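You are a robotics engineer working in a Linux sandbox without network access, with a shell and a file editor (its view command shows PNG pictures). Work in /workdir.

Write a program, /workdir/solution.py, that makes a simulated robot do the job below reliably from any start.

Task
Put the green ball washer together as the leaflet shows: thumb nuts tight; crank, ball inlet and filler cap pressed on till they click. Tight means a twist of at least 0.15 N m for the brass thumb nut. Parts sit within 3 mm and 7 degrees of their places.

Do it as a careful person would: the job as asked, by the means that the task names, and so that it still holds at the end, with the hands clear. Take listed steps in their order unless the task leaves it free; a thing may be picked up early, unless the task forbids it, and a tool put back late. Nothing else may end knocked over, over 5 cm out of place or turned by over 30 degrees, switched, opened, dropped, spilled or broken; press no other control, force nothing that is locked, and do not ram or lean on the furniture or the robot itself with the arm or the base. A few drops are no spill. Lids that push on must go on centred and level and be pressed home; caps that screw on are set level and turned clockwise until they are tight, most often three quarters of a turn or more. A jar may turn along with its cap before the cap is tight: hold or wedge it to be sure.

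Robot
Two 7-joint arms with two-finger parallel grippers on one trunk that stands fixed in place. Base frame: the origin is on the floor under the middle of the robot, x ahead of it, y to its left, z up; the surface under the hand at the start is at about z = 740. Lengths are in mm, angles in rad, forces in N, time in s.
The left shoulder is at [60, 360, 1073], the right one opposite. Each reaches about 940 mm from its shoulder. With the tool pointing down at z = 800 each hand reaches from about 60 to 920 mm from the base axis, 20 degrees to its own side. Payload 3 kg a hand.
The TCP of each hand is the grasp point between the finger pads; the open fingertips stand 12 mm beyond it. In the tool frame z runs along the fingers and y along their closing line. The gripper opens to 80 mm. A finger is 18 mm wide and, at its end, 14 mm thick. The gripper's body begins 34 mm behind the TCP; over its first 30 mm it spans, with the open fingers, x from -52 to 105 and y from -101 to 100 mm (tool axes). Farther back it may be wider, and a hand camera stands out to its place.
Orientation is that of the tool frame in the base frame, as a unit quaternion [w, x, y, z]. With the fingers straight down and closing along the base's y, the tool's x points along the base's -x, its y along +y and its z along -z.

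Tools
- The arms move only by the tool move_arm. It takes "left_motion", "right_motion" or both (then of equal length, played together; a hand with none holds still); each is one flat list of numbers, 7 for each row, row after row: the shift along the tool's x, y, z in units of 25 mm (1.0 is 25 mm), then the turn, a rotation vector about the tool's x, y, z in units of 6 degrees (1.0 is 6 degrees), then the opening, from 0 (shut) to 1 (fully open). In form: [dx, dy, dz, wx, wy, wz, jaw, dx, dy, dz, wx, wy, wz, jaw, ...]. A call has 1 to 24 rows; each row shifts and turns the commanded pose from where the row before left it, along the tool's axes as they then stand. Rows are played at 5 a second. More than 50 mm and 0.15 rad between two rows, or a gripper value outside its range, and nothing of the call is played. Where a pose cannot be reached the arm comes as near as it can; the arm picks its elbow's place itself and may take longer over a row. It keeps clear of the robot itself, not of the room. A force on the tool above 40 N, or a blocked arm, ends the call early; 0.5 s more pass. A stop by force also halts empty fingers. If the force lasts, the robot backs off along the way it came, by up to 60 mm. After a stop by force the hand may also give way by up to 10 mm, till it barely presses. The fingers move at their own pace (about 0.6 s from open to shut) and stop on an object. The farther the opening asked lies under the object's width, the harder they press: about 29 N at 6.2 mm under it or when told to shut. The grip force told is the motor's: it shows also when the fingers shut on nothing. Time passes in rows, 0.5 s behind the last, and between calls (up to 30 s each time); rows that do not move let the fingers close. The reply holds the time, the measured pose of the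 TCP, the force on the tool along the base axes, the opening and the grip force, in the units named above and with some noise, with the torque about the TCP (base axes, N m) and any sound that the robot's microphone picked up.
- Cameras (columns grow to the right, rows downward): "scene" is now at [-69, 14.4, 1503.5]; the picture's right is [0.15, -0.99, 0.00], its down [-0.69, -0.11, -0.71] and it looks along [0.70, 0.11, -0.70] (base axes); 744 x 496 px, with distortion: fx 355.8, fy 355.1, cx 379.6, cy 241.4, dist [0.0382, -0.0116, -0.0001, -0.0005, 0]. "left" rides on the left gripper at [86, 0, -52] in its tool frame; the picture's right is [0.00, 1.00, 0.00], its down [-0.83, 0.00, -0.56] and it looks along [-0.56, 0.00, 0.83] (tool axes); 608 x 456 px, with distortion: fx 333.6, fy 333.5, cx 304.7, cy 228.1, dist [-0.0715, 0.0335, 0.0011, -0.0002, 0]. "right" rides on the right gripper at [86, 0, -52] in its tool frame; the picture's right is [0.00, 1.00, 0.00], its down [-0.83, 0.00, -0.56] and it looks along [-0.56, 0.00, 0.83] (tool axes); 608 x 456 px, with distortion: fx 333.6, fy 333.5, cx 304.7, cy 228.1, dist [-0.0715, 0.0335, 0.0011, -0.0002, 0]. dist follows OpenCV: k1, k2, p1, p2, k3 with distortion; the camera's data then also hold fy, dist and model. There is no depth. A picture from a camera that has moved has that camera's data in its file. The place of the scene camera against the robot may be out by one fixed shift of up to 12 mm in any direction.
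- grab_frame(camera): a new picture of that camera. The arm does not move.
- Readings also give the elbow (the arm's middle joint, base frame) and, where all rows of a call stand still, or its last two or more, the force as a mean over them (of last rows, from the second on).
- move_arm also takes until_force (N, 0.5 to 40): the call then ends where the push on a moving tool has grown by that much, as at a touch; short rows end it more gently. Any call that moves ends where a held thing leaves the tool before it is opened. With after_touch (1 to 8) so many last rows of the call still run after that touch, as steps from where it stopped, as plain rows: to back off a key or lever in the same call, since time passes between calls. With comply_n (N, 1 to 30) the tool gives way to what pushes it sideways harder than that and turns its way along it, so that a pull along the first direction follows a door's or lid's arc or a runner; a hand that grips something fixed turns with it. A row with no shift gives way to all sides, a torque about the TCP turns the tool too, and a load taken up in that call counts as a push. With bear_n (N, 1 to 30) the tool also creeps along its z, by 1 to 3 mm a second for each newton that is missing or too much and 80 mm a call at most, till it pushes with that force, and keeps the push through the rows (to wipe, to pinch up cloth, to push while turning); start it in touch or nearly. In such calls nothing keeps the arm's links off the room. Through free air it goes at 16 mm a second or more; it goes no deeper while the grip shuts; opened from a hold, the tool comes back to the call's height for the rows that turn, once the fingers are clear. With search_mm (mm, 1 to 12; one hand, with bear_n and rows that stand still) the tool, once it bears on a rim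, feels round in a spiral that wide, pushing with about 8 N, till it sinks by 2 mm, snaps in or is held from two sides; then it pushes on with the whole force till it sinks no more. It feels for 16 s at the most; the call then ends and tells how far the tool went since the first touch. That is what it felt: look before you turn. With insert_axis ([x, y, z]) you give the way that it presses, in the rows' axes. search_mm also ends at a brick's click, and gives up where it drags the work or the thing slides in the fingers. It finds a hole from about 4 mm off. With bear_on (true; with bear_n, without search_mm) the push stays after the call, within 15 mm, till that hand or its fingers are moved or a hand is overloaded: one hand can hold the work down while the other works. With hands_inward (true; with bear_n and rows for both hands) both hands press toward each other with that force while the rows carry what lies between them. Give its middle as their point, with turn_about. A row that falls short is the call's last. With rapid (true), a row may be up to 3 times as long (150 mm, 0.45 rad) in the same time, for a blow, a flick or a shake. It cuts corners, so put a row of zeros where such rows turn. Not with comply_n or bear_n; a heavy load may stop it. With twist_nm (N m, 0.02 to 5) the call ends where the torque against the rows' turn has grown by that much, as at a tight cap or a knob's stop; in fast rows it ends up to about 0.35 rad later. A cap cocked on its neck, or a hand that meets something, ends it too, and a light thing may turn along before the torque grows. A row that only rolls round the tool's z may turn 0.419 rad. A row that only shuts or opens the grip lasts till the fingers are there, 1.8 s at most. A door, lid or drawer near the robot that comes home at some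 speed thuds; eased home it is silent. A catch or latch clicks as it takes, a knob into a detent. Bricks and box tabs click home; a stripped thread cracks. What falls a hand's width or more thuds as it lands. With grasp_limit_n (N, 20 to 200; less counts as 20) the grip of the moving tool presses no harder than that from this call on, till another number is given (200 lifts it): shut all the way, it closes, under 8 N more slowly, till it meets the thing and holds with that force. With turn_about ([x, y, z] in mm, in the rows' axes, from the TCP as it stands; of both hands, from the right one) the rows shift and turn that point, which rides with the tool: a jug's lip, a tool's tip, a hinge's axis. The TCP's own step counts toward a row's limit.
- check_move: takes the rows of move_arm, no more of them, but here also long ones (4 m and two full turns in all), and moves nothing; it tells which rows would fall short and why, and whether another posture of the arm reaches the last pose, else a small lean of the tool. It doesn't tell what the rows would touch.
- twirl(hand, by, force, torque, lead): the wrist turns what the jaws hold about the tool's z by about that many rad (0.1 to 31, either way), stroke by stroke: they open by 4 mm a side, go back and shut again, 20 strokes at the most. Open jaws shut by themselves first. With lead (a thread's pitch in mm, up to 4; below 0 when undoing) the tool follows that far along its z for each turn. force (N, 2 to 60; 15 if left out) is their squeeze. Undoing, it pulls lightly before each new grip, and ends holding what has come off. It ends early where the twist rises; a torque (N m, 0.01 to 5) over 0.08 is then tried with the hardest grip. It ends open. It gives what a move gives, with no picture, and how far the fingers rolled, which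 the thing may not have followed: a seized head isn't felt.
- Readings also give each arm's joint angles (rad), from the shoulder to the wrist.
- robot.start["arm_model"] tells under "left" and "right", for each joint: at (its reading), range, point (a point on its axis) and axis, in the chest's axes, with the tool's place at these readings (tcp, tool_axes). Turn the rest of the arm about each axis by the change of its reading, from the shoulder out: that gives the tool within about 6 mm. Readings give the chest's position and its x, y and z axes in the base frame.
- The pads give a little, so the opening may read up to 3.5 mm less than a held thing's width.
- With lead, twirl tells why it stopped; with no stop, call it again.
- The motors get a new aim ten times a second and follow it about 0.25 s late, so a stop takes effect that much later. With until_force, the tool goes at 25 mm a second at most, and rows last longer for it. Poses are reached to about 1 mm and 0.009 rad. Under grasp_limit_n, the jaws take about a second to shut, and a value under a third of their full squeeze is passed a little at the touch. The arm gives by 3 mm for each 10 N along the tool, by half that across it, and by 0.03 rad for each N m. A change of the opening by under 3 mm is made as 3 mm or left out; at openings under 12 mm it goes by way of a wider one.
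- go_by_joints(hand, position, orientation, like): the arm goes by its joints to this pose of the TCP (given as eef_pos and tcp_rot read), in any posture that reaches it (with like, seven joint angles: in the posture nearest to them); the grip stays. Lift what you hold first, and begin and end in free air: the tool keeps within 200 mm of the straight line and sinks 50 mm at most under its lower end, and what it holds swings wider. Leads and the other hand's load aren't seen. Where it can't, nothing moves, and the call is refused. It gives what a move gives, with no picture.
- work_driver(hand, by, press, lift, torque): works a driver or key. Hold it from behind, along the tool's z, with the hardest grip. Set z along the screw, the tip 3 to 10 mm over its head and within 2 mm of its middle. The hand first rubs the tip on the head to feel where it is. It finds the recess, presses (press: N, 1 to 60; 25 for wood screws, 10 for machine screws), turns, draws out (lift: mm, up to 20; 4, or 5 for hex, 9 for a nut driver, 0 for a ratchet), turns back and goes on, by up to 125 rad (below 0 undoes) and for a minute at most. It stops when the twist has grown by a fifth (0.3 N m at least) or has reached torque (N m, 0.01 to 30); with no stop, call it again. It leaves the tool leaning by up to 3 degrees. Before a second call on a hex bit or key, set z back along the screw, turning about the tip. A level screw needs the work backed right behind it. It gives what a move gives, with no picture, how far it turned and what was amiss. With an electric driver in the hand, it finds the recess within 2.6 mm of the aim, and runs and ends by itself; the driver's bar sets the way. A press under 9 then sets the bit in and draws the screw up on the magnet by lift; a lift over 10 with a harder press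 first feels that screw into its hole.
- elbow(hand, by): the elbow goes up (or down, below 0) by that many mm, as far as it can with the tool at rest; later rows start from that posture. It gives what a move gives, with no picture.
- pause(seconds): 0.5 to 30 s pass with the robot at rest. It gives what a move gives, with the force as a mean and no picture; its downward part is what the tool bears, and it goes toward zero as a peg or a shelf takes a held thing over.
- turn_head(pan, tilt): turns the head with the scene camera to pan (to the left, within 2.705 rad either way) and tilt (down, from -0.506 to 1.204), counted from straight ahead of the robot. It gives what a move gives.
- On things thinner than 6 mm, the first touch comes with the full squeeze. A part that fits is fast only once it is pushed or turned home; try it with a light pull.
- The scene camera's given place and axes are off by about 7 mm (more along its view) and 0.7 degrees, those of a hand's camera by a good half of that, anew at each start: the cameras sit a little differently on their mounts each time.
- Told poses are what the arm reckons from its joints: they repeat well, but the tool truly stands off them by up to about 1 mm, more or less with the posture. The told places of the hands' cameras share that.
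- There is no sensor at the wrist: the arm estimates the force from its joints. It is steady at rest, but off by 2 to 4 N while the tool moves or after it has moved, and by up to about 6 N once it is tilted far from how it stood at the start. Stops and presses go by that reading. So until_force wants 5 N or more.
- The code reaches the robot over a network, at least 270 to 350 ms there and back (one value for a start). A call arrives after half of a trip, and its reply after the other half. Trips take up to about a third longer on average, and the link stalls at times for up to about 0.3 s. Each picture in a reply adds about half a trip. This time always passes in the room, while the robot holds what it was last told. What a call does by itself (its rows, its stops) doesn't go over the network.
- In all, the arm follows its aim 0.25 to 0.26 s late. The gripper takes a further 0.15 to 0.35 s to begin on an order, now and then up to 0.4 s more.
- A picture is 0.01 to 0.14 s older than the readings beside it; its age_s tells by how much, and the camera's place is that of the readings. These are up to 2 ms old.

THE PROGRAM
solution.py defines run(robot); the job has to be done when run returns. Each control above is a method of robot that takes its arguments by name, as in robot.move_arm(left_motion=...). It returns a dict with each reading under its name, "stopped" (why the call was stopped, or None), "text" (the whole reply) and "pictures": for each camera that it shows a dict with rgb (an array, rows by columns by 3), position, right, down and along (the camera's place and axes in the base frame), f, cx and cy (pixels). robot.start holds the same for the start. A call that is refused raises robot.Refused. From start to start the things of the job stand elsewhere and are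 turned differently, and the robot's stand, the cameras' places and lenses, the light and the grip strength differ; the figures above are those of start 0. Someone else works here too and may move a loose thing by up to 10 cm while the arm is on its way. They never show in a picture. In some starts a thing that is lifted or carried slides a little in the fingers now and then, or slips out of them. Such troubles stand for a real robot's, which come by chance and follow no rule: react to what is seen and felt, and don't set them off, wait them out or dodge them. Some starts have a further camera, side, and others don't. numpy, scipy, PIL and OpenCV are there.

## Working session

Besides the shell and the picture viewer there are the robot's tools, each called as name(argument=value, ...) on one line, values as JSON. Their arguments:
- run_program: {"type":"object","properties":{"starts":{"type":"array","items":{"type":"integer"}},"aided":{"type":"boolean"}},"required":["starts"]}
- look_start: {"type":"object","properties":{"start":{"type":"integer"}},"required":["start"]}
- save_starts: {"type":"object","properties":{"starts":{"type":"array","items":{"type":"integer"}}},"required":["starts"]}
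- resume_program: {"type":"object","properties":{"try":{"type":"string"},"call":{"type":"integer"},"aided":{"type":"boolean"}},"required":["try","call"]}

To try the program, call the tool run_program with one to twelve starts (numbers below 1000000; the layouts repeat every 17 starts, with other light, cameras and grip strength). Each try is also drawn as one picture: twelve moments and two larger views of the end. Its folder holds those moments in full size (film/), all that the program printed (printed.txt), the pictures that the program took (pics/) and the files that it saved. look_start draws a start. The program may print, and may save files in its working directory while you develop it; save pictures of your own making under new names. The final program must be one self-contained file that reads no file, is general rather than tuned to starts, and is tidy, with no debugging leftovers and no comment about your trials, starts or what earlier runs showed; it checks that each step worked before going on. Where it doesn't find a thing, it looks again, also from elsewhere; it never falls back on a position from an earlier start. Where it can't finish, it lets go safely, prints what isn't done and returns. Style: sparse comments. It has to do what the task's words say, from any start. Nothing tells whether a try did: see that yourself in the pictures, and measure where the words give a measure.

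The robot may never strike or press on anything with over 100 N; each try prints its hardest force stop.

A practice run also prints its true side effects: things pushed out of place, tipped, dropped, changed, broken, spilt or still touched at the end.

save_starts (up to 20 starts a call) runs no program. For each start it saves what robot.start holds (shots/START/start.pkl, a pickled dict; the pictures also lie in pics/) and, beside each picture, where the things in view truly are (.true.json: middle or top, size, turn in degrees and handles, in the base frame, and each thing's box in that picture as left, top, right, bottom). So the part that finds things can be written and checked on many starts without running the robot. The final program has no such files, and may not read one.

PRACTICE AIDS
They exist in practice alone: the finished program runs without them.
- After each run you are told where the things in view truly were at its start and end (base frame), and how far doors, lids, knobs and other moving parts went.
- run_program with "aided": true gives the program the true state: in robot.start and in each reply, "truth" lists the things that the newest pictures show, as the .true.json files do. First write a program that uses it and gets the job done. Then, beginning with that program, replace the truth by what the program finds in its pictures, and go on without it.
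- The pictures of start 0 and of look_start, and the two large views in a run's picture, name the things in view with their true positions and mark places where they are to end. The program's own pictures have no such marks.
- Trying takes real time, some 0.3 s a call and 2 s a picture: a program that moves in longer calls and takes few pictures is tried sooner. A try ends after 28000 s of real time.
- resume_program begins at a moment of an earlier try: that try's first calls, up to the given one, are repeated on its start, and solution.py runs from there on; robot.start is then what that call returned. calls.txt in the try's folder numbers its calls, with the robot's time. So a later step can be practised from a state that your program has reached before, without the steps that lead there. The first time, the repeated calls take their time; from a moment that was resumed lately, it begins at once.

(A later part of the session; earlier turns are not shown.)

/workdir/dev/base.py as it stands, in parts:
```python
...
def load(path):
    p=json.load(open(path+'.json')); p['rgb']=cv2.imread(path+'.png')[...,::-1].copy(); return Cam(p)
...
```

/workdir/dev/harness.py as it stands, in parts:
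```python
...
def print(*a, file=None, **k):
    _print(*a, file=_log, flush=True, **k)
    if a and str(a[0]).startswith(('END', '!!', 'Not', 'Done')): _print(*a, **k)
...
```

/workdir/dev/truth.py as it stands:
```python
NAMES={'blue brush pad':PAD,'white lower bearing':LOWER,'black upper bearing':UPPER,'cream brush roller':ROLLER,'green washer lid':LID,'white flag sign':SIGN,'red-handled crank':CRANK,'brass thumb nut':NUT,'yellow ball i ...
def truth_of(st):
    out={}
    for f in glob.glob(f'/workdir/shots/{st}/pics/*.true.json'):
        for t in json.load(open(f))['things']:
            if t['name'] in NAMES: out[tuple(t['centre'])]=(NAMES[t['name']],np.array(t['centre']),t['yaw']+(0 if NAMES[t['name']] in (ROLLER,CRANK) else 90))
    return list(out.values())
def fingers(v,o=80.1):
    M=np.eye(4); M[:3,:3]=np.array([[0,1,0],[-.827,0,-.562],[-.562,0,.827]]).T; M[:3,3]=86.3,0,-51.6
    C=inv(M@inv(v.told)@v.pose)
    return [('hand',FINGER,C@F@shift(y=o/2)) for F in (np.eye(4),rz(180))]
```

```bash
cd /workdir; cat src/c_*.py src/e_*.py
```

```text
# ---------------------------------------------------------------- pictures

def blur(image, sigma):
    return cv2.GaussianBlur(image, (0, 0), sigma)


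def disc(radius):
    return cv2.getStructuringElement(cv2.MORPH_ELLIPSE, (2 * round(radius) + 1,) * 2)


class View:
    """One picture with its lens and the pose of its camera."""

    def __init__(self, picture, level=740.0):
        self.rgb = np.asarray(picture['rgb'])[..., :3]
        self.size = np.array(self.rgb.shape[1::-1])
        self.focal = np.array([picture['f'], picture.get('fy', picture['f'])])
        self.centre = np.array([picture['cx'], picture['cy']])
        self.lens = np.array(picture.get('dist', np.zeros(5)), float)
        self.pose = self.told = pose_of(picture['position'], np.transpose([picture[k] for k in ('right', 'down', 'along')]))
        self.level = level
        self.blockers = []
        tone = self.rgb.astype(np.float32)
        self.tone = blur(tone * np.float32(120 / np.percentile(tone, 70)), 0.6)

    def local(self, T):
        return inv(self.pose) @ T

    def project(self, points):
        """Pixels of points given in the camera's axes."""
        n = points[..., :2] / np.maximum(points[..., 2:], 1.0)
        x, y = n[..., 0], n[..., 1]
        k1, k2, p1, p2, k3 = self.lens
        r = np.minimum(x * x + y * y, 2.0)
        skew = np.stack([2 * p1 * x * y + p2 * (r + 2 * x * x), p1 * (r + 2 * y * y) + 2 * p2 * x * y], -1)
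        pixels = (n * (1 + r * (k1 + r * (k2 + r * k3)))[..., None] + skew) * self.focal + self.centre
        return np.clip(pixels, -9000, 9000)

    def pixels(self, points):
        return self.project(apply(inv(self.pose), points))

    def on_level(self, pixels, z):
        K = np.array([[self.focal[0], 0, self.centre[0]], [0, self.focal[1], self.centre[1]], [0, 0, 1]])
        n = cv2.undistortPoints(np.asarray(pixels, float).reshape(-1, 1, 2), K, self.lens).reshape(-1, 2)
        rays = np.c_[n, np.ones(len(n))] @ self.pose[:3, :3].T
        return self.pose[:3, 3] + rays * (z - self.pose[2, 3]) / np.minimum(rays[:, 2:], -1e-3)

    def shows(self, points, but=None):
        """Which points in the camera's axes lie in the picture with nothing known in front of them."""
        uv = self.project(points)
        ok = (points[:, 2] > 20) & (uv > 3).all(1) & (uv < self.size - 4).all(1)
        rays = unit(points)
        for owner, solid, T in self.blockers:
            if owner is not but:
                middle = apply(T, solid.middle)
                near = ok & (np.linalg.norm(np.cross(rays, middle), axis=1) < solid.radius)
                if near.any():
                    back = inv(T)
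                    ok[near] = ~solid.hides(back[:3, 3], apply(back, points[near]))
        return ok

    def paint(self, canvas, solid, T, colour=None, origin=(0, 0), zoom=1.0):
        """Draws a solid at T in the camera's axes, far pieces first."""
        points = apply(T, solid.corners)
        uv = np.round((self.project(points) - origin) * zoom * 8).astype(np.int32)
        pieces = zip(np.split(points, solid.cuts), np.split(uv, solid.cuts), solid.colours)
        for piece, corners, own in sorted(pieces, key=lambda p: -np.linalg.norm(p[0], axis=1).min()):
            if piece[:, 2].max() > 20:
                cv2.fillConvexPoly(canvas, cv2.convexHull(corners), colour or own, shift=3)
        for outline, normal, own in solid.prints:
            if (inv(T)[:3, 3] - outline[0]) @ normal > 0:
                corners = np.round((self.project(apply(T, outline)) - origin) * zoom * 8).astype(np.int32)
                cv2.fillConvexPoly(canvas, corners, colour or own, shift=3)
        return canvas

    def sample(self, image, pixels):
        uv = np.ascontiguousarray(pixels, np.float32).reshape(len(pixels), -1, 2)
        values = cv2.remap(image, uv, None, cv2.INTER_LINEAR, borderMode=cv2.BORDER_REPLICATE)
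        return values.reshape(pixels.shape[:-1] + image.shape[2:])

    @cached_property
    def colours(self):
        """The colour class of each pixel, judged against the table top near it."""
        log = np.log(blur(self.tone, 0.7) + 8)
        look = np.dstack([log[..., 0] - log[..., 1], log[..., 2] - log[..., 1], log.mean(2)])
        coarse = cv2.resize(look, None, fx=0.125, fy=0.125, interpolation=cv2.INTER_AREA)
        grid = np.mgrid[:coarse.shape[0], :coarse.shape[1]][::-1].reshape(2, -1).T * 8 + 3.5
        ground = self.on_level(grid, self.level).reshape(coarse.shape)
        bare = (np.abs(ground[..., 0] - 700) < 200) & (np.abs(ground[..., 1] - 80) < 520)
        bare &= (np.abs(coarse[..., :2] - (0.04, -0.12)) < 0.22).all(2) & (coarse[..., 2] > 4.2)
        table = np.float32([0.06, -0.13, 4.8])
        for band in (1.0, 0.1, 0.05):
            bare &= (np.abs(coarse - table) < (band, band, 5 * band)).all(2)
            table = np.median(coarse[bare], 0) if bare.sum() > 20 else table
        weight = bare[..., None].astype(np.float32)
        nearby = blur((coarse - table) * weight, 3) / (blur(weight, 3)[..., None] + 0.02)
        red, blue, light = np.moveaxis(look - table - cv2.resize(nearby, tuple(self.size)), 2, 0)
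        slope = np.hypot(*np.gradient(look[..., 2]))
        scale = self.focal[0] / max(self.pose[2, 3] - self.level, 100)
        odd = ((light > 0.1) | (blue > 0.055) | (slope > 0.045)).astype(np.uint8)
        odd = cv2.erode(cv2.morphologyEx(odd, cv2.MORPH_CLOSE, disc(2.5 * scale)), disc(1))
        dark = cv2.morphologyEx((light < -0.62).astype(np.uint8), cv2.MORPH_OPEN, disc(1.2 * scale))
        classes = np.where(odd, PALE, TABLE).astype(np.uint8)
        classes[(blue < -0.13) & (red > 0.06)] = WOOD
        classes[(dark > 0) & (blue > -0.1)] = BLACK
        classes[(blue < -0.42) & (red > -0.2)] = YELLOW
        classes[red < -0.3] = GREEN
        classes[(blue > 0.4) & (red < -0.25)] = BLUE
        classes[(red > 0.45) & (blue > -0.3)] = RED
        return classes

    @cached_property
    def grain(self):
        """The direction of the edge at each pixel as a doubled angle, its length telling how clear it is."""
        down, right = np.gradient(blur(self.tone, 0.5), axis=(0, 1))
        xx, yy, xy = (right * right).sum(2), (down * down).sum(2), (right * down).sum(2)
        power = xx + yy
        return np.dstack([xx - yy, 2 * xy]) / (power + 4 * np.sqrt(power) + 6)[..., None]

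    def find_edges(self, pixels, normals, reach):
        """Offset along each normal to the likeliest edge in reach, and how clear that edge is."""
        steps = np.arange(-reach - 1.5, reach + 1.6, 0.5)
        line = pixels[:, None] + steps[:, None] * normals[:, None]
        across = normals[:, None, ::-1] * (1.2, -1.2)
        profile = sum(self.sample(self.tone, line + k * across) for k in (-1, 0, 1)) / 3
        slope = np.linalg.norm(profile[:, 4:] - profile[:, :-4], axis=2) / 2
        left, mid, right = slope[:, :-2], slope[:, 1:-1], slope[:, 2:]
        steps = steps[3:-3]
        score = ((mid >= left) & (mid > right)) * mid / (mid + 12) * np.exp(-(steps / reach) ** 2)
        row, best = np.arange(len(mid)), score.argmax(1)
        left, mid, right = left[row, best], mid[row, best], right[row, best]
        offset = steps[best] + 0.25 * np.clip((right - left) / np.maximum(2 * mid - left - right, 1e-6), -1, 1)
        return offset, (score[row, best] > 0) * mid ** 2 / (mid ** 2 + 25)


def edge_scores(view, owner, solid, poses):
    """How well each of many like poses, in the camera's axes, lays the solid's edges along the picture's."""
    T = poses[len(poses) // 2]
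    points, along, rounding = solid.seen_edges(inv(T)[:3, 3])
    keep = np.flatnonzero(view.shows(apply(T, points), owner))
    if len(keep) < 8:
        return 1e-6 * (np.arange(len(poses)) == len(poses) // 2)
    keep = keep[np.linspace(0, len(keep) - 1, min(len(keep), 130)).astype(int)]
    uv, ahead = (view.project(p @ poses[:, :3, :3].transpose(0, 2, 1) + poses[:, None, :3, 3])
                 for p in (points[keep], points[keep] + 0.2 * along[keep]))
    x, y = np.moveaxis(unit(ahead - uv), 2, 0)
    grain, weight = view.sample(view.grain, uv), np.where(rounding[keep], 0.5, 1)
    return (grain[..., 0] * (y * y - x * x) - grain[..., 1] * 2 * x * y) @ weight / weight.sum()


def match_edges(view, owner, solid, T, reach):
    """Pairs the visible edges of a solid, at T in the camera's axes, with edges in the picture."""
    points, along, rounding = solid.seen_edges(inv(T)[:3, 3])
    keep = view.shows(apply(T, points), owner)
    points, along, rounding, outline = points[keep], along[keep], rounding[keep], rounding[keep] == 0
    uv = view.project(apply(T, points))
    direction = view.project(apply(T, points + 0.2 * along)) - uv
    normals = unit(direction)[:, ::-1] * (1, -1)
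    if len(points) == 0:
        return points, uv, normals, np.zeros(0), np.zeros(0)
    offset, clear = view.find_edges(uv, normals, reach)
    spacing = np.linalg.norm(direction, axis=1) * solid.step / 0.2
    weight = np.minimum(1, spacing / 2.5) / (1 + (rounding * view.focal[0] / apply(T, points)[:, 2]) ** 4)
    pairs = cKDTree(uv).query_pairs(reach + 1.5 + np.median(spacing) / 2, output_type='ndarray')
    a, b = np.r_[pairs, pairs[:, ::-1]].T
    gap = ((uv[b] - uv[a]) * normals[a]).sum(1)
    twin = (np.abs((normals[a] * normals[b]).sum(1)) > 0.9) & (np.abs(gap) < reach + 1.5)
    twin &= np.linalg.norm(np.cross(points[b] - points[a], along[a]), axis=1) > 1.2
    a, b, gap = a[twin], b[twin], gap[twin]
    # Edges that lie this close merge: the picture's edge may be anywhere between them.
    low, high = np.zeros((2, len(uv)))
    np.minimum.at(low, a, gap)
    np.maximum.at(high, a, gap)
    offset = offset - 0.8 * np.clip(offset, np.maximum(low, -3), np.minimum(high, 3))
    weight[a] *= 0.6
    weight[a[outline[b] & ~outline[a]]] *= 0.15
    return points, uv + offset[:, None] * normals, normals, clear, weight


def fit_edges(sightings, slack, reaches=(6, 4, 2.5, 2), start=None):
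    """Fits x so that each (view, owner, solid, pose(x) in the camera's axes) lies on the picture's edges.

    slack is how far each number of x may be from zero. Returns x and, for each sighting,
    the share of its edges that were found in place.
    """
    slack = np.asarray(slack, float)
    x = np.zeros(len(slack)) if start is None else np.array(start, float)
    for reach in reaches:
        matches = [match_edges(view, owner, solid, pose(x), reach) for view, owner, solid, pose in sightings]
        clear, weight = (np.concatenate([m[k] for m in matches]) for k in (3, 4))

        def misses(x):
            return np.concatenate([((s[0].project(apply(s[3](x), m[0])) - m[1]) * m[2]).sum(1)
                                   for s, m in zip(sightings, matches)])

        miss = misses(x)
        J = np.stack([(misses(x + 0.01 * e) - miss) / 0.01 for e in np.eye(len(x))], 1)
        step = np.zeros(len(x))
        for scale in (0.8, 0.5, 0.3, 0.25, 0.25):
            w = clear * weight / (1 + ((miss + J @ step) / (scale * reach)) ** 2) ** 2
            step = -np.linalg.solve((J.T * w) @ J + np.diag(slack ** -2), (J.T * w) @ miss + x / slack ** 2)
        x = x + step
    hits = weight * np.minimum(1, 2 * clear) * (np.abs(miss + J @ step) < 1.0)
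    ends = np.cumsum([len(m[3]) for m in matches])[:-1]
    return x, [h.sum() / (w.sum() + 2) for h, w in zip(np.split(hits, ends), np.split(weight, ends))]


def fit_pose(view, thing, T, slack, reaches=(4, 2.5, 2), about=None):
    """Fits a thing near T in the camera's axes, moving it along the axes of a frame (its own at its middle if none)."""
    solid = thing.kind.solid
    about = T @ shift(*solid.middle) if about is None else about
    rest = inv(about) @ T
    x, (share,) = fit_edges([(view, thing, solid, lambda x: about @ twist(x) @ rest)], slack, reaches)
    return about @ twist(x) @ rest, share


# ---------------------------------------------------------------- finding things

SUITS = np.eye(SLATE + 1, dtype=np.float32)    # how well a colour of a model goes with each colour class
SUITS[PALE, BLACK], SUITS[SLATE, [BLUE, PALE, BLACK]] = 0.6, (1, 0.7, 0.7)

# A thing as it may be in a picture, how well its colours suit, and the share of its edges found.
Match = namedtuple('Match', 'thing colour share')


def slide_template(view, pieces, masks, box):
    """Slides the picture of (solid, pose) pieces over a box of pixels.

    masks[c] tells how well each pixel suits colour c, masks[TABLE] how well it suits the surround.
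    Returns the best score and the shift in pixels that gives it.
    """
    local = [(solid, view.local(T)) for solid, T in pieces]
    uv = np.concatenate([view.project(apply(T, solid.corners)) for solid, T in local])
    scale = view.focal[0] / max(apply(local[-1][1], local[-1][0].middle)[2], 30)
    zoom = min(1.0, 70 / np.ptp(uv, axis=0).max())
    rim = max(2.0, 3 * scale * zoom)
    origin = np.floor(uv.min(0) - (rim + 2) / zoom)
    width, height = np.ceil((uv.max(0) - origin) * zoom + rim + 3).astype(int)
    drawn = np.zeros((height, width), np.uint8)
    for solid, T in local:
        view.paint(drawn, solid, T, origin=origin, zoom=zoom)
    body = (drawn > 0).astype(np.uint8)
    ring = cv2.dilate(body, disc(rim)) - body
    low, high = np.floor(np.multiply(box, zoom)).astype(int)
    warp = np.c_[np.eye(2) / zoom, origin + low / zoom]
    total = 0
    areas = np.bincount(drawn.ravel())
    shares = np.sqrt(areas) / np.sqrt(areas[1:]).sum()
    for colour in np.flatnonzero(areas):
        shape = ring / max(ring.sum(), 1) if colour == TABLE else (drawn == colour) * shares[colour] / areas[colour]
        crop = cv2.warpAffine(masks[colour], warp, tuple(high - low + (width, height)),
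                              flags=cv2.INTER_LINEAR | cv2.WARP_INVERSE_MAP, borderValue=0.4 * (colour != TABLE))
        total = total + cv2.matchTemplate(crop, shape.astype(np.float32), cv2.TM_CCORR)
    _, best, _, at = cv2.minMaxLoc(total)
    return best, (at + low) / zoom


def slide_pose(view, pieces, T, masks, box):
    """The score and the pose of the best match near T, for pieces given relative to T."""
    score, pixels = slide_template(view, [(solid, T @ P) for solid, P in pieces], masks, box)
    middle = apply(T @ pieces[-1][1], pieces[-1][0].middle)
    return score, shift(*view.on_level(view.pixels(middle) + pixels, middle[2])[0] - middle) @ T


def blobs(mask, least):
    count, _, stats, centres = cv2.connectedComponentsWithStats(mask.astype(np.uint8))
    return [(centres[i], stats[i]) for i in np.argsort(-stats[:, 4]) if i and stats[i, 4] >= least]


class Sight:
    """What a view holds beyond the things that are already accounted for."""

    def __init__(self, view, known):
        self.view = view
        self.drawn = np.zeros(view.size[::-1], np.uint8)
        self.covered = np.zeros_like(self.drawn)
        for owner, solid, T in view.blockers:
            if not isinstance(owner, Thing):
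                view.paint(self.covered, solid, T, 1)
        for thing in known:
            self.account(thing)

    def account(self, thing):
        self.view.paint(self.drawn, thing.kind.solid, self.view.local(thing.pose))

    def spare(self, colour):
        """Pixels of a colour that no known thing explains."""
        own = self.drawn > 0 if colour in (PALE, BLACK) else SUITS[self.drawn, colour] > 0
        taken = cv2.dilate(own.astype(np.uint8) | self.covered, disc(2))
        return (self.view.colours == colour) & (taken == 0)

    def masks(self, solid, key):
        """How well each pixel suits each colour of a solid, and the surround of one that is sought by a key colour."""
        classes = self.view.colours
        unsure = 0.45 * ((self.covered > 0) | (self.drawn > 0) & (classes != TABLE))
        masks = {}
        for colour in {*solid.colours, WOOD, RED}:
            suits = sum(SUITS[colour, seen] * self.spare(seen) for seen in np.flatnonzero(SUITS[colour]))
            masks[colour] = np.maximum(suits, unsure).astype(np.float32)
        spill = self.spare(key)
        if key == PALE:
            spill = cv2.morphologyEx(spill.astype(np.uint8), cv2.MORPH_OPEN, disc(2))
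        masks[TABLE] = -spill.astype(np.float32)
        return masks


def settle(view, owner, solid, T, spins=True, reach=4.0):
    """Fits a thing that lies on the table; returns its pose and the share of its edges found."""
    middle = shift(*apply(T, solid.middle))
    before, after = view.local(middle), inv(middle) @ T
    step = max(0.6, 1.2 * before[2, 3] / view.focal[0], reach / 7)
    swing = np.degrees(1.5 * step / solid.radius)
    moves = twists(spread(reach, step), spread(reach, step), 0, 0, 0, spread(max(7, 3 * swing) * spins, swing))
    middle = middle @ moves[edge_scores(view, owner, solid, before @ moves @ after).argmax()]

    def pose(x):
        return middle @ shift(x[0], x[1]) @ rz(x[2]) @ after

    slack = (4, 4, 8 if spins else 0.01)
    x, (share,) = fit_edges([(view, owner, solid, lambda x: view.local(pose(x)))], slack, (3, 2, 2))
    return pose(x), share


def in_sight(view, owner, solid, T):
    """The share of a solid's near side that the view shows."""
    local = view.local(T)
    return view.shows(apply(local, solid.seen_skin(inv(local)[:3, 3], 120)[:, :3]), owner).mean()


def likeness(view, owner, solid, T):
    """The share of a solid's visible skin that has its colour in the picture."""
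    skin = solid.seen_skin(inv(T)[:3, 3])
    points = apply(T, skin[:, :3])
    keep = view.shows(points, owner)
    u, v = np.round(view.project(points[keep])).astype(int).T
    seen, own = view.colours[v, u], skin[keep, 6].astype(int)
    return ((SUITS[own, seen] > 0) | (own == PALE) & (seen != TABLE) & (seen != GREEN)).sum() / (keep.sum() + 2)


def spot(sight, kind, stand, level, allowed):
    """Matches for a part that lies in a certain way at a certain height, among what a sight leaves unexplained."""
    view, solid, masks = sight.view, kind.solid, None
    scale = view.focal[0] / (view.pose[2, 3] - view.level)
    seeds = cv2.morphologyEx(sight.spare(stand.colour).astype(np.uint8), cv2.MORPH_OPEN, disc(max(1, 1.4 * scale)))
    middle = apply(stand.pose, solid.middle)
    pieces = ([(stand.rest.solid, np.eye(4))] if stand.rest else []) + [(solid, stand.pose)]
    for centre, (left, top, width, height, area) in blobs(seeds, 25):
        at = view.on_level(centre, level + middle[2])[0]
        extent = 2 * solid.radius * view.focal[0] / np.linalg.norm(at - view.pose[:3, 3])
        if not allowed(at, 40) or not 0.02 < area / extent ** 2 < 4:
            continue
        masks = masks or sight.masks(solid, stand.colour)
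        reach = np.array([width, height]) / 2 + extent * (0.4 if kind in (CRANK, SIGN) else 0.15)
        tries = [slide_pose(view, pieces, shift(*at[:2], level) @ rz(yaw) @ shift(*-middle[:2]), masks, (-reach, reach))
                 for yaw in kind.headings(stand.pose, 15)]
        tries.sort(key=lambda t: -t[0])
        for score, T in tries[:4]:
            if score > max(0.3, tries[0][0] - 0.12):
                T = slide_pose(view, pieces, T, masks, ((-6, -6), (6, 6)))[1]
                T, share = settle(view, None, solid, T @ stand.pose, kind.spins(stand.pose))
                base = T @ inv(stand.pose)
                if allowed(apply(T, solid.middle), 0):
                    thing = Thing(kind, T, 'loose', stand.rest and Thing(stand.rest, base, 'fixed'))
                    yield Match(thing, slide_pose(view, pieces, base, masks, ((0, 0), (0, 0)))[0], share)


def face_flag(view, thing):
    """Turns the sign's pose round if the red flag shows on its blank side, or fails to show on its face."""
    eye = inv(view.local(thing.pose))[:3, 3]
    facing = thing.pose if eye[0] < 0 else thing.pose @ rz(180)
    points = apply(view.local(facing), np.array([(-2.1, y, z) for y in (0, -3, -6) for z in (52, 54, 56)]))
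    if abs(unit(eye - 54 * Z)[0]) > 0.3 and view.shows(points, thing).all():
        u, v = np.round(view.project(points)).astype(int).T
        thing.pose = facing if np.mean(view.colours[v, u] == RED) > 0.3 else facing @ rz(180)


def find_tub(view):
    """The tub in a view from afar, told from the lid by its yellow label."""
    masks = {c: (view.colours == c).astype(np.float32) for c in (GREEN, YELLOW)}
    masks[PALE], masks[TABLE] = np.full_like(masks[GREEN], 0.5), -masks[GREEN]
    pieces, found = [(TUB.solid, np.eye(4))], []
    for centre, _ in blobs(view.colours == YELLOW, 40)[:6]:
        label = view.on_level(centre, view.level + 60)[0]
        if within_reach(label):
            reach = 25 * view.focal / np.linalg.norm(label - view.pose[:3, 3])
            found += [slide_pose(view, pieces, shift(*label[:2], view.level) @ rz(yaw) @ shift(90), masks, (-reach, reach))
                      for yaw in spread(48, 4)]
    score, T = max(found, key=lambda f: f[0], default=(0, None))
    return T if score > 0.55 else None


def find_leaflet(view, tub):
    """The leaflet behind the tub, by its outline and its twelve figures."""
    light = np.log(view.tone[..., 0] + 8)
    ink = np.minimum(blur(cv2.morphologyEx(light, cv2.MORPH_CLOSE, disc(9)) - light, 1.5), 0.5)
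    figures, gaps = (apply(ry(25), np.array([(0, y, z) for y in columns for z in (43, 129, 216)]))
                     for columns in ((-147, -48, 50, 149), (-198, -97, 1, 99, 198)))
    found = []
    for yaw in spread(20, 2):
        poses = tub.pose @ shift(200) @ twists(spread(90, 4), spread(300, 5), 0, 0, 0, yaw)
        dark, blank = (view.sample(ink, view.pixels(points @ poses[0, :3, :3].T + poses[:, None, :3, 3])).mean(1)
                       for points in (figures, gaps))
        score = edge_scores(view, None, LEAFLET.solid, view.local(poses)) + 2 * (dark - blank)
        found.append((score.max(), poses[score.argmax()]))
    return max(found, key=lambda f: f[0])[1]


def within_reach(point, margin=0):
    return 400 - margin < point[0] < 980 + margin and -620 - margin < point[1] < 720 + margin
```

```bash
cd /workdir; ls runs | tail -30; ls runs/027* | head -80; cat dev/log.sh dev/sum.py dev/show.py dev/tp.py
```

```text
010_start7
011_start0
012_start9
013_start0
014_start0
015_start0
016_start0
017_start0
018_start0
019_start0
020_start0
021_start0
022_start0
023_start0
024_start1
024_start3
024_start7
024_start8
025_start0
026_start0
027_start103
027_start104
027_start105
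027_start106
027_start107
027_start108
027_start109
027_start110
027_start111
027_start112
runs/027_start103:
calls.txt
film
film.png
fits.pkl
log.txt
pics
printed.txt
solution.py
state_0038_survey.pkl
state_0056_s0.pkl
state_0075_s1.pkl
state_0094_s2.pkl
state_0138_s3.pkl
state_0164_s4.pkl

runs/027_start104:
calls.txt
film
film.png
fits.pkl
log.txt
pics
printed.txt
solution.py
state_0042_survey.pkl
state_0058_s0.pkl
state_0081_s1.pkl
state_0113_s2.pkl
state_0152_s3.pkl
state_0171_s4.pkl
state_0190_s5.pkl
state_0223_s6.pkl

runs/027_start105:
calls.txt
film
film.png
fits.pkl
log.txt
pics
printed.txt
solution.py
state_0036_survey.pkl
state_0055_s0.pkl
state_0073_s1.pkl
state_0095_s2.pkl
state_0127_s3.pkl
state_0147_s4.pkl
state_0164_s5.pkl
state_0182_s6.pkl

runs/027_start106:
log.txt
pics
printed.txt
solution.py

runs/027_start107:
calls.txt
film
film.png
fits.pkl
log.txt
pics
printed.txt
solution.py
state_0040_survey.pkl
state_0058_s0.pkl
state_0075_s1.pkl
state_0094_s2.pkl
state_0127_s3.pkl
state_0146_s4.pkl
state_0174_s5.pkl
state_0232_s6.pkl
state_0284_s7.pkl
state_0304_s8.pkl
state_0346_s9.pkl
state_0387_s10.pkl
state_0451_s11.pkl
#!/bin/bash
# log.sh RUN [from-regex] : compact log
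sed -n "/${2:-=====}/,\$p" /workdir/runs/$1*/log.txt | grep -v ' pic ' | sed "s/{'until_force': \([0-9.]*\)}/u\1/; s/ q3 [-0-9.]*//; s/ move / /; s/, / /g; s/  */ /g" | cut -c1-${W:-190}
"""sum.py RUNPREFIX [kindregex]: one line per seat"""
import sys,glob,re
pat=re.compile(sys.argv[2] if len(sys.argv)>2 else '.')
rows={}
for d in sorted(glob.glob(f'/workdir/runs/{sys.argv[1]}*')):
    try: L=open(d+'/log.txt').read().split('\n')
    except OSError: continue
    cur=None
    for l in L:
        if l.startswith('====='): cur=[]; rows.setdefault(l[6:],[]).append((d.split('start')[-1],cur))
        elif cur is None: continue
        elif l.startswith('PLAN'): cur.append(re.search(r'(left|right) w[\d.]+',l).group(0).replace('left ','L').replace('right ','R')+('~' if 'STOPOVER' in l else ''))
        elif 'rise' in l and 'left' in l and not l.strip().startswith('#'): p=l.split(); cur.append(f'r{float(p[1]):.0f}/{p[3]}')
        elif re.match(r' +(SEARCHED|PUSHED|pressed|SLID|seated|PECK)',l): cur.append(re.sub(r' +',' ',l.strip()).replace('SEARCHED ','S').replace('seated ','=').replace(' False','').replace('[ ','[').replace('-0.0','0').replace('0.0','0'))
        elif l.startswith('Trouble'): cur.append('T:'+l[9:45])
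for k,v in rows.items():
    if pat.search(k):
        print('==',k)
        for s,c in v: print('  ',s,' '.join(c)[:int(sys.argv[3]) if len(sys.argv)>3 else 260])
"""show.py RUN call[w|c] ... : overlays of the fits made in those pictures (w whole picture, c colour classes)"""
exec(open('/workdir/dev/lib.py').read())
KINDS={k.name:k for k in list(globals().values()) if isinstance(k,Kind)}
def load_run(run):
    d=glob.glob(f'/workdir/runs/{run}*')[0]
    pics,fits=pickle.load(open(d+'/fits.pkl','rb'))
    files=[f[:-4] for f in sorted(glob.glob(d+'/pics/*.png'),key=lambda f:int(f.split('/')[-1].split('_')[0])) if not f.split('/')[-1].startswith('000')]
    return dict(zip(pics[::-1],files[::-1])),fits
def view_of(files,fits,no):
    v=loadv(files[no],False); v.name=str(no); v.no=no
    for n,k,T,tag,bl in fits:
        if n==no: v.blockers=[(k2,KINDS[k2].solid if k2 in KINDS else FINGER,B) for k2,B in bl]; break
    return v
if __name__=='__main__':
    files,fits=load_run(sys.argv[1]); ims=[]; n=len(sys.argv)-2; size=760 if n<=2 else 600 if n<=6 else 420
    for a in sys.argv[2:]:
        no=int(a.rstrip('wcnl')); v=view_of(files,fits,no)
        mine=[f for f in fits if f[0]==no]
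        if 'l' in a: mine=mine[-1:]
        if 'c' in a: ims.append(cv2.resize(PAL[v.colours][::-1,::-1],None,fx=size/608,fy=size/608,interpolation=cv2.INTER_NEAREST)); continue
        pts=[]
        for _,k,T,tag,bl in mine:
            v.blockers=[(k2,KINDS[k2].solid if k2 in KINDS else FINGER,B) for k2,B in bl]
            q=apply(T,KINDS[k].solid.seen_edges(inv(T)[:3,3])[0]); pts.append(v.project(q[v.shows(q,'me')]))
        uv=np.concatenate(pts) if pts else np.zeros((0,2))
        lo,hi=(np.zeros(2),v.size*1.) if 'w' in a or not len(uv) else (uv.min(0)-25,uv.max(0)+25)
        k=size/(hi-lo).max()
        im=cv2.warpAffine(bright(v),np.array([[-k,0,hi[0]*k],[0,-k,hi[1]*k]]),tuple(((hi-lo)*k).astype(int)),flags=cv2.INTER_CUBIC)
        if 'n' not in a:
            for p in uv: cv2.circle(im,tuple(np.round((hi-p)*k*16).astype(int)),8 if k<2 else 13,(0,0,255),-1,cv2.LINE_AA,4)
        cv2.putText(im,a+' '+' '.join(f[3] for f in mine[-2:]),(3,14),0,.5,(0,255,255),1); ims.append(im)
    mont(ims,min(n,2 if n in (2,4) else 3 if n<=9 else 4),'/workdir/v/a.png')
"""offline planning test on the true layouts"""
exec(open('/workdir/dev/lib.py').read()); exec(open('/workdir/dev/truth.py').read())
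def P6(T): return f"[{T[0,3]:.0f} {T[1,3]:.0f} {T[2,3]:.0f}|" + ' '.join(f'{a:.0f}' for a in np.degrees(rotvec(T))) + ']'
class R: pass
L=pickle.load(open('/workdir/dev/leaflets.pkl','rb'))
def world(st):
    r=R(); r.start=pickle.load(open(f'/workdir/shots/{st}/start.pkl','rb'))
    j=Job(r); b=j.bench
    b.tub=Thing(TUB,shift(720-float(os.environ.get('PULL',0)),150 if st in (7,9,12,14) else 50,740),'fixed'); b.leaflet=Thing(LEAFLET,L[st],'fixed'); b.things=[b.tub,b.leaflet]
    for k,p,yaw in truth_of(st):
        if any(t.kind is k and np.linalg.norm(t.middle[:2]-p[:2])<5 for t in b.things): continue
        stand,_,rest=k.stands[0]; base=shift(p[0],p[1],740)@rz(yaw)@shift(*-apply(stand,k.solid.middle)[:2])
        b.things.append(Thing(k,base@stand,'loose',rest and Thing(rest,base,'fixed')))
        b.ground+=[p[:2]+12*np.array(w) for w in ((1,0),(-1,0),(0,1),(0,-1))]
    return j
def carry_out(b,seat,out):
    for n in range(6):
        if not b.loose(seat.kind): out.append(seat.name+' unseen'); return
        try: p=plan_for(b,seat)
        except Trouble: p=None
        th=p.thing if p else b.loose(seat.kind)[0]
        if th.rest: b.things.append(th.rest); th.rest=None
        if p:
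            tilt=lambda T: np.degrees(np.arccos(np.clip(-T[2,2],-1,1)))*(1 if T[2,0]>=0 else -1)
            out.append(f"{''.join(w[0] for w in seat.name.split())}:{p.arm.name[0]}{p.cost:.0f}{'S' if p.grip.skewed else ''}"+(f"/t{tilt(p.start.tool):.0f}>{tilt(p.stop.tool):.0f}".replace('/t0>0','').replace('/t-0>-0',''))+('' if p.stop.seated else f"@{p.stop.pose[0,3]:.0f},{p.stop.pose[1,3]:.0f}"))
        else: out.append(seat.name.upper()+' NONE')
        if p is None or p.stop.seated: th.pose,th.state=b.tub.pose@seat.pose,'seated'; return
        th.pose=p.stop.pose
    out.append('LOOP'); th.pose,th.state=b.tub.pose@seat.pose,'seated'
if __name__=='__main__':
  for st in map(int,sys.argv[1:]):
    j=world(st); b=j.bench; out=[]; t0=time.time()
    for seat in j.seats: carry_out(b,seat,out)
    print(st,f'{time.time()-t0:.0f}s',' '.join(out))
```

```bash
cd /workdir; for r in 105 109; do echo "### $r"; W=210 dev/log.sh 027_start$r '===== crank' | sed '/===== lid/q' | head -50; done
```

```text
### 105
===== crank
PLAN crank 0.2s cost 2.1 right w19.4 tool [606.7 -101.0 755.4 | 0.0 -0.0 106.6] -> [759.1 -59.8 812.8 | 0.0 -0.0 89.3]
 #183 422s l n23 [429.7 470.5 1019.1] F[0.4 -0.4 -0.8] o19.7 g0.1 
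 #184 426s r n17 [607.1 -102.1 839.7] F[0.0 -0.9 -0.3] o31.7 g0.0 
 observe 0.1s nut1.3 cran0.0 
 #186 428s r n1 [607.1 -102.1 839.6] F[-0.1 -0.8 -0.3] o31.7 g0.0 
 #187 432s r n17 [607.3 -101.3 754.9] F[0.7 -0.6 0.8] o31.7 g0.0 u10 
 #188 433s r n1 [607.1 -101.3 754.4] F[0.9 -0.5 0.7] o18.5 g39.3 
 fit crank [-0.0 -0.9 0.0 | 0.1 0.1 0.0] share 0.79 like 0.57
 #190 437s r n12 [607.6 -101.5 865.1] F[0.6 -0.6 -0.8] o18.5 g38.8 
 fit crank [-0.0 -0.1 -0.0 | 0.0 -0.1 0.3] share 0.81 like 0.67
 #192 440s r n7 [759.6 -83.9 854.7] F[-0.8 -2.1 -1.5] o18.5 g38.7 
 #193 442s r n9 [759.2 -83.6 811.0] F[0.3 -0.7 -0.4] o18.5 g38.7 u12.0 
 fit crank [0.0 -0.1 -0.0 | 0.1 0.0 0.2] share 0.90 like 0.78
 washer [-0.13 1.53 -0.1 ] [0.65]
 #195 444s r n2 [759.1 -74.9 811.1] F[1.1 -1.8 -2.8] o18.5 g38.9 
 #196 445s r n3 [758.7 -75.7 811.8] F[0.4 -1.3 -1.0] o18.5 g39.1 
 #197 447s r n4 [758.6 -59.4 811.9] F[0.0 -3.2 0.1] o18.5 g39.0 u8 
 rise 0.0 left 1.6
 #198 449s r n11 [760.5 -58.3 812.1] F[-0.1 -3.4 -0.2] o18.5 g39.6 u12 stopped in row 6 (right hand): TOUCH
 pressed [ 1.4 -0.83 -0.1 ] False
 #199 450s r n1 [759.6 -57.4 812.0] F[-0.3 -0.2 0.1] o25.4 g0.1 
 #200 452s r n8 [759.1 -57.2 849.4] F[-0.4 -1.4 -2.0] o25.4 g0.1 
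 washer [-0.51 0.06 -0.11] [0.66]
 seated 0.27 [0.1 1.0 0.1 | 0.3 -0.0 -0.0] False
 #202 457s r n14 [735.8 -51.2 911.9] F[0.6 0.5 -1.3] o25.4 g0.1 
 washer [ 0.97 -1.04 0.12] [0.8]
 seated 0.39 [0.0 0.0 -0.0 | -0.4 0.0 -0.1] False
 #204 460s r n10 [742.5 -50.3 911.7] F[-1.7 -1.3 -0.1] o25.4 g0.0 
 washer [-0.15 0.16 -0.13] [0.77]
 seated 0.38 [0.0 -7.4 0.0 | -0.1 0.0 -0.0] False
 #206 465s r n18 [733.1 -47.5 911.3] F[2.2 -0.7 -1.5] o25.4 g0.1 
 washer [ 0.39 -0.68 0.14] [0.77]
 seated 0.42 [0.1 -8.7 -0.3 | -0.6 -0.1 0.1] False
Trouble: the crank is not in its seat.
 #208 468s r n10 [703.6 -52.2 916.3] F[1.0 -0.8 -1.1] o79.6 g0.1 
 spot crank [714. -64.6 750.4] up [-1 0 0] yaw -71 0.83+0.78 vis 1.00 range 252 
 observe 0.3s nut0.0 +crank 
PLAN crank 6.2s cost 27.9 right w20.4 STOPOVER tool [736.8 -79.0 758.5 | 18.6 26.0 -69.4] -> [730.5 -239.5 758.5 | 11.8 28.4 -43.9]
 #210 479s r n12 [736.8 -78.9 841.1] F[0.7 -0.7 -2.5] o32.1 g0.0 
 spot crank [714.8 -64.7 750.4] up [-1 0 0] yaw -71 0.81+0.83 vis 1.00 range 186 
 observe 0.5s nut0.0 +crank 
 #212 480s r n1 [737.7 -79.3 841.7] F[0.6 -0.5 -3.2] o32.1 g0.0 
 #213 485s r n17 [737.2 -78.4 758.6] F[0.5 -1.0 -0.7] o32.1 g0.1 u10 
 #214 486s r n1 [737.3 -78.6 758.9] F[0.6 -1.0 -0.6] o20.6 g38.6 
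 #215 489s r n12 [737.1 -79.5 866.6] F[-1.0 -0.9 -2.1] o20.6 g39.3 
 #216 492s r n7 [730.6 -239.0 854.0] F[0.2 0.2 -1.4] o20.6 g38.5 
 observe 0.1s nut1.0 nut0.0 nut0.0 
 #218 497s r n19 [729.9 -238.7 762.6] F[1.1 -1.2 -2.1] o20.6 g39.1 u10 
 #219 498s r n4 [729.6 -238.7 758.7] F[0.7 -1.3 -1.6] o20.6 g39.4 u6 
### 109
===== crank
PLAN crank 0.1s cost 8.0 right w19.4 tool [631.0 16.4 758.5 | 19.8 -12.9 112.3] -> [762.1 42.7 815.9 | 15.7 -15.7 89.1]
 #201 495s l n19 [429.9 470.3 1021.1] F[0.4 1.9 -1.2] o19.7 g0.0 
 #202 500s r n19 [630.5 16.6 839.9] F[-1.7 -1.8 -0.6] o31.6 g0.0 
 observe 0.1s cran2.5 
 #204 502s r n1 [631.9 14.4 840.4] F[0.0 -2.3 -0.7] o31.6 g0.0 
 #205 506s r n17 [632.0 13.6 758.5] F[-1.1 -1.4 -0.9] o31.6 g0.1 u10 
 #206 508s r n1 [632.1 13.4 758.5] F[-1.0 -1.3 -1.0] o18.4 g34.2 
 fit crank [0.0 -0.8 -0.1 | 0.0 0.0 -0.1] share 0.57 like 0.45
 #208 512s r n12 [632.2 13.5 867.0] F[-0.6 -1.8 -2.4] o18.4 g33.8 
 fit crank [0.0 -0.8 0.0 | 0.1 -0.1 0.3] share 0.61 like 0.52
 #210 514s r n6 [762.7 19.4 855.4] F[-2.1 -1.1 -1.8] o18.4 g33.8 
 #211 517s r n8 [762.8 19.8 815.5] F[-0.8 -1.6 -0.2] o18.4 g34.2 u12.0 
 fit crank [-0.0 -0.3 -0.1 | 0.0 0.0 -0.1] share 0.55 like 0.54
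 washer [-0.34 -0.37 -0.08] [0.67]
 #213 519s r n3 [762.1 26.1 815.8] F[-0.8 -1.4 -1.0] o18.4 g34.2 
 #214 521s r n4 [761.9 26.3 815.8] F[-0.5 -1.2 -1.2] o18.4 g34.2 
 #215 522s r n4 [762.6 40.3 815.7] F[-0.2 -8.0 -0.9] o18.4 g34.0 u8 
 rise 0.0 left 3.2
 #216 524s r n11 [763.2 42.2 815.9] F[0.3 -3.9 -1.2] o18.4 g34.5 u12 heard: snap stopped in row 6 (right hand): TOUCH
 pressed [ 1.35 -1.41 0.14] True
 #217 526s r n1 [762.0 43.1 815.9] F[-0.6 -1.0 -0.9] o25.5 g0.1 
 #218 528s r n5 [761.7 42.1 850.8] F[-0.7 -0.5 -1.4] o25.5 g0.0 
 washer [0.55 0.77 0.43] [0.66]
 seated 0.45 [-0.4 -3.0 -0.7 | -0.9 -0.3 0.0] True
===== lid
```

```bash
cd /workdir; for r in 104 107; do echo "### $r"; W=210 dev/log.sh 027_start$r '===== crank' | sed '/===== lid/q' | head -34; done
```

```text
### 104
===== crank
PLAN crank 0.1s cost 2.2 right w19.4 tool [618.7 -95.4 755.5 | 0.0 -0.0 115.5] -> [761.2 -59.0 812.9 | 0.0 -0.0 89.9]
 #224 532s l n23 [429.4 469.9 1020.4] F[-0.3 -0.1 1.5] o19.8 g0.0 
 #225 537s r n18 [619.5 -95.6 841.0] F[-0.4 -0.6 0.3] o31.6 g0.0 
 observe 0.1s nut1.1 cran0.4 
 #227 538s r n1 [619.6 -95.9 841.4] F[-0.3 -0.2 0.5] o31.6 g0.1 
 #228 543s r n18 [619.2 -96.1 755.0] F[-0.8 -1.3 0.6] o31.6 g0.1 u10 
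 #229 544s r n1 [619.3 -96.1 755.1] F[-0.5 -1.3 0.4] o18.6 g31.3 
 fit crank [0.0 -0.1 0.1 | 0.1 -0.0 0.2] share 0.78 like 0.55
 #231 548s r n12 [619.0 -95.8 866.5] F[-0.5 -0.6 2.0] o18.6 g31.7 
 fit crank [-0.0 0.0 -0.0 | 0.1 -0.1 0.4] share 0.86 like 0.53
 #233 551s r n7 [761.1 -83.7 853.7] F[-1.3 1.2 0.0] o18.6 g31.4 
 #234 554s r n9 [761.8 -83.9 812.2] F[-1.2 0.3 -1.2] o18.6 g31.8 u12.0 
 fit crank [-0.0 0.0 0.0 | -0.0 0.0 0.2] share 0.92 like 0.74
 washer [ 2.68 -1.43 -0.38] [0.73]
 #236 556s r n2 [763.7 -78.4 812.6] F[-1.0 -2.6 0.2] o18.6 g31.9 
 #237 557s r n3 [763.5 -78.2 811.7] F[-0.7 -1.9 1.9] o18.6 g32.0 
 #238 559s r n3 [763.6 -78.1 812.2] F[-0.4 -0.4 0.1] o18.6 g31.6 
 #239 561s r n4 [764.2 -70.9 811.6] F[-0.5 -2.7 -0.7] o18.6 g32.3 u8 stopped in row 4 (right hand): TOUCH
 rise 0.0 left 9.6
 #240 568s r n3 [762.5 -58.4 811.9] F[-2.1 -2.4 1.4] o18.6 g31.6 {'bear_n': 8 'search_mm': 3 'insert_axis': [-0.9998832303832368 0.00784569249181165 0.013113760242916331]} the right tool went since the first to
 #241 569s r n1 [762.5 -58.4 812.1] F[-2.0 -2.1 1.1] o18.6 g32.0 u8 
 SEARCHED [-1.18 2.88 -0.18]
 #242 571s r n12 [763.3 -58.0 811.7] F[-0.8 -2.3 0.3] o18.6 g31.7 u12 stopped in row 6 (right hand): TOUCH
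 pressed [-0.74 2.86 -0.97] False
 #243 573s r n1 [762.5 -56.8 812.6] F[0.8 -0.2 0.3] o25.7 g0.0 
 #244 576s r n8 [762.7 -56.6 854.1] F[0.9 -1.2 0.7] o25.7 g0.1 
 washer [ 0.21 -0.57 -0.24] [0.44]
 seated 0.44 [0.0 -2.7 0.0 | 0.0 -0.1 -0.1] False
 #246 580s r n14 [747.9 -46.6 909.5] F[-0.7 -2.2 0.1] o25.7 g0.1 
 washer [-1.33 2.98 0.49] [0.72]
 seated 0.54 [-0.1 1.5 0.2 | 0.3 -0.1 0.1] False
 #248 584s r n10 [743.6 -38.5 909.8] F[-1.0 -1.0 -1.0] o25.7 g0.1 
 washer [-0.72 0.39 -0.17] [0.78]
### 107
===== crank
PLAN crank 0.1s cost 1.6 right w19.4 tool [637.9 -89.4 755.6 | 0.0 -0.0 74.6] -> [762.3 -57.6 812.9 | 0.0 -0.0 90.0]
 #233 557s l n23 [429.7 469.2 1020.6] F[0.8 1.9 -0.4] o19.8 g0.1 
 #234 561s r n16 [637.8 -88.9 841.7] F[1.8 -1.3 1.3] o31.3 g0.1 
 observe 0.1s nut0.5 nut1.0 cran0.9 
 #236 563s r n1 [636.2 -89.9 841.9] F[0.4 -2.0 2.8] o31.3 g0.1 
 #237 567s r n18 [636.9 -89.8 755.3] F[0.5 -1.3 -0.2] o31.3 g0.1 u10 
 #238 568s r n1 [636.8 -89.9 755.4] F[0.5 -1.5 -0.1] o18.7 g29.4 
 fit crank [-0.0 0.2 -0.1 | -0.1 0.1 0.0] share 0.63 like 0.66
 #240 572s r n12 [636.8 -90.4 866.2] F[0.7 -0.8 0.1] o18.7 g28.8 
 fit crank [-0.0 -0.6 -0.1 | -0.1 0.1 0.1] share 0.74 like 0.83
 #242 575s r n6 [762.2 -80.9 855.3] F[0.1 -3.7 -0.3] o18.7 g28.7 
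 #243 577s r n9 [762.1 -80.9 813.2] F[-0.3 -1.0 -0.8] o18.7 g28.5 u12.0 
 fit crank [-0.0 -0.0 0.0 | -0.0 0.1 0.2] share 0.66 like 0.71
 washer [ 0.65 -2.01 -0.25] [0.82]
 #245 579s r n2 [762.5 -76.1 812.3] F[1.7 -3.0 -1.5] o18.7 g28.8 
 #246 581s r n3 [762.4 -75.9 813.4] F[0.3 -1.6 0.6] o18.7 g29.1 
 #247 582s r n3 [763.2 -76.0 812.5] F[0.3 -0.8 -0.6] o18.7 g29.1 
 #248 583s r n3 [762.5 -75.7 813.5] F[0.8 -2.7 0.3] o18.7 g28.8 
 #249 585s r n4 [762.3 -59.2 812.6] F[1.9 -0.6 -0.6] o18.7 g28.7 u8 
 rise 0.0 left -0.1
 #250 587s r n11 [763.4 -57.2 812.8] F[1.9 -2.4 -0.1] o18.7 g29.1 u12 stopped in row 6 (right hand): TOUCH
 pressed [ 0.6 1.96 -0.01] False
 #251 588s r n1 [762.1 -56.2 813.6] F[2.0 0.1 -0.3] o25.6 g0.0 
 #252 591s r n8 [762.1 -56.4 852.6] F[1.7 -0.2 -0.3] o25.6 g0.1 
 washer [-2.31 2.49 -0.06] [0.74]
 seated 0.25 [-0.1 -6.0 -0.1 | -0.0 0.1 -0.2] False
 #254 595s r n14 [736.4 -47.1 918.2] F[-0.3 -0.7 -0.7] o25.6 g0.1 
 washer [ 0.63 -0.59 0.4 ] [0.81]
 seated 0.42 [-0.1 -8.4 0.3 | 0.3 -0.1 0.0] False
 #256 599s r n10 [740.3 -48.9 917.4] F[-0.4 -0.2 0.9] o25.6 g0.0 
 washer [-0.4 -0.09 -0.16] [0.8]
 seated 0.44 [-0.0 -7.8 0.1 | 0.9 -0.3 0.1] False
 #258 605s r n18 [736.9 -43.8 918.4] F[0.9 -1.8 0.7] o25.6 g0.1 
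```

```bash
cd /workdir; cp runs/027_start109/film.png v/a.png; ls runs/027_start109/film; python3 - <<'E'
import json
d=json.load(open('/workdir/shots/0/pics/000_scene.true.json')) if __import__('os').path.exists('/workdir/shots/0/pics/000_scene.true.json') else None
print(json.dumps(d)[:3000])
E
ls shots/0 shots/0/pics
```

```text
00_0s.png
01_41s.png
02_84s.png
03_128s.png
04_192s.png
05_270s.png
06_431s.png
07_605s.png
08_794s.png
09_931s.png
10_1090s.png
11_1245s.png
{"time_s": 0.0, "things": [{"name": "blue brush pad", "centre": [805.0, 197.0, 770.0], "size": [50.0, 18.0, 60.0], "yaw": -88.0, "tilt": 0, "foot_top_z": [740.0, 800.0], "box": [354, 199, 370, 217]}, {"name": "white lower bearing", "centre": [603.0, -77.0, 748.0], "size": [14.0, 34.0, 16.0], "yaw": -86.0, "tilt": 0, "foot_top_z": [740.0, 756.0], "box": [442, 262, 448, 275]}, {"name": "black upper bearing", "centre": [662.0, -227.0, 756.0], "size": [14.0, 34.0, 31.0], "yaw": -66.0, "tilt": 0, "foot_top_z": [740.0, 771.0], "box": [492, 249, 505, 265]}, {"name": "blue brush pad", "centre": [902.0, 277.0, 770.0], "size": [50.0, 18.0, 60.0], "yaw": -55.0, "tilt": 0, "foot_top_z": [740.0, 800.0], "box": [336, 179, 350, 198]}, {"name": "white lower bearing", "centre": [785.0, -58.0, 748.0], "size": [14.0, 34.0, 16.0], "yaw": -89.0, "tilt": 0, "foot_top_z": [740.0, 756.0], "box": [437, 220, 442, 230]}, {"name": "black upper bearing", "centre": [825.0, -309.0, 756.0], "size": [14.0, 34.0, 31.0], "yaw": -58.0, "tilt": 0, "foot_top_z": [740.0, 771.0], "box": [514, 215, 526, 229]}, {"name": "cream brush roller", "centre": [805.0, -166.0, 772.0], "size": [52.0, 52.0, 143.0], "yaw": 13.0, "tilt": 90, "foot_top_z": [743.0, 801.0], "box": [453, 210, 498, 227]}, {"name": "green washer lid", "centre": [643.0, 258.0, 752.0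], "size": [148.0, 182.0, 25.0], "yaw": -91.0, "tilt": 0, "foot_top_z": [740.0, 765.0], "box": [300, 225, 362, 274]}, {"name": "white flag sign", "centre": [799.0, 402.0, 780.0], "size": [60.0, 4.0, 70.0], "yaw": -87.0, "tilt": 0, "foot_top_z": [745.0, 815.0], "box": [289, 193, 310, 207]}, {"name": "red-handled crank", "centre": [642.0, -143.0, 750.0], "size": [62.0, 20.0, 55.0], "yaw": -14.0, "tilt": 90, "foot_top_z": [740.0, 760.0], "box": [456, 250, 480, 268]}, {"name": "brass thumb nut", "centre": [541.0, -214.0, 746.0], "size": [22.0, 22.0, 12.0], "yaw": -89.0, "tilt": 0, "foot_top_z": [740.0, 752.0], "box": [492, 287, 501, 296]}, {"name": "brass thumb nut", "centre": [586.0, -249.0, 746.0], "size": [22.0, 22.0, 12.0], "yaw": -84.0, "tilt": 0, "foot_top_z": [740.0, 752.0], "box": [503, 276, 513, 285]}, {"name": "brass thumb nut", "centre": [563.0, -158.0, 746.0], "size": [22.0, 22.0, 12.0], "yaw": -107.0, "tilt": 0, "foot_top_z": [740.0, 752.0], "box": [470, 278, 479, 287]}, {"name": "brass thumb nut", "centre": [601.0, -208.0, 746.0], "size": [22.0, 22.0, 12.0], "yaw": -95.0, "tilt": 0, "foot_top_z": [740.0, 752.0], "box": [488, 270, 497, 279]}, {"name": "yellow ball inlet", "centre": [589.0, 419.0, 755.0], "size": [58.0, 58.0, 31.0], "yaw": -69.0, "tilt": 0, "foot_top_z": [740.0, 771.0], "box": [262, 241, 285, 262]}, {"name": "blue filler cap", "centre": [688.0, 404.0, 750.0], "size": [30.0, 30.0, 20.0], "yaw": -56.0, "tilt": 0, "foot_top_z": [740.0, 760.0], "box": [285, 226, 296, 236]}]}
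shots/0:
pics
start.pkl

shots/0/pics:
000_left.json
000_left.png
000_left.true.json
000_right.json
000_right.png
000_right.true.json
000_scene.json
000_scene.png
000_scene.true.json
```

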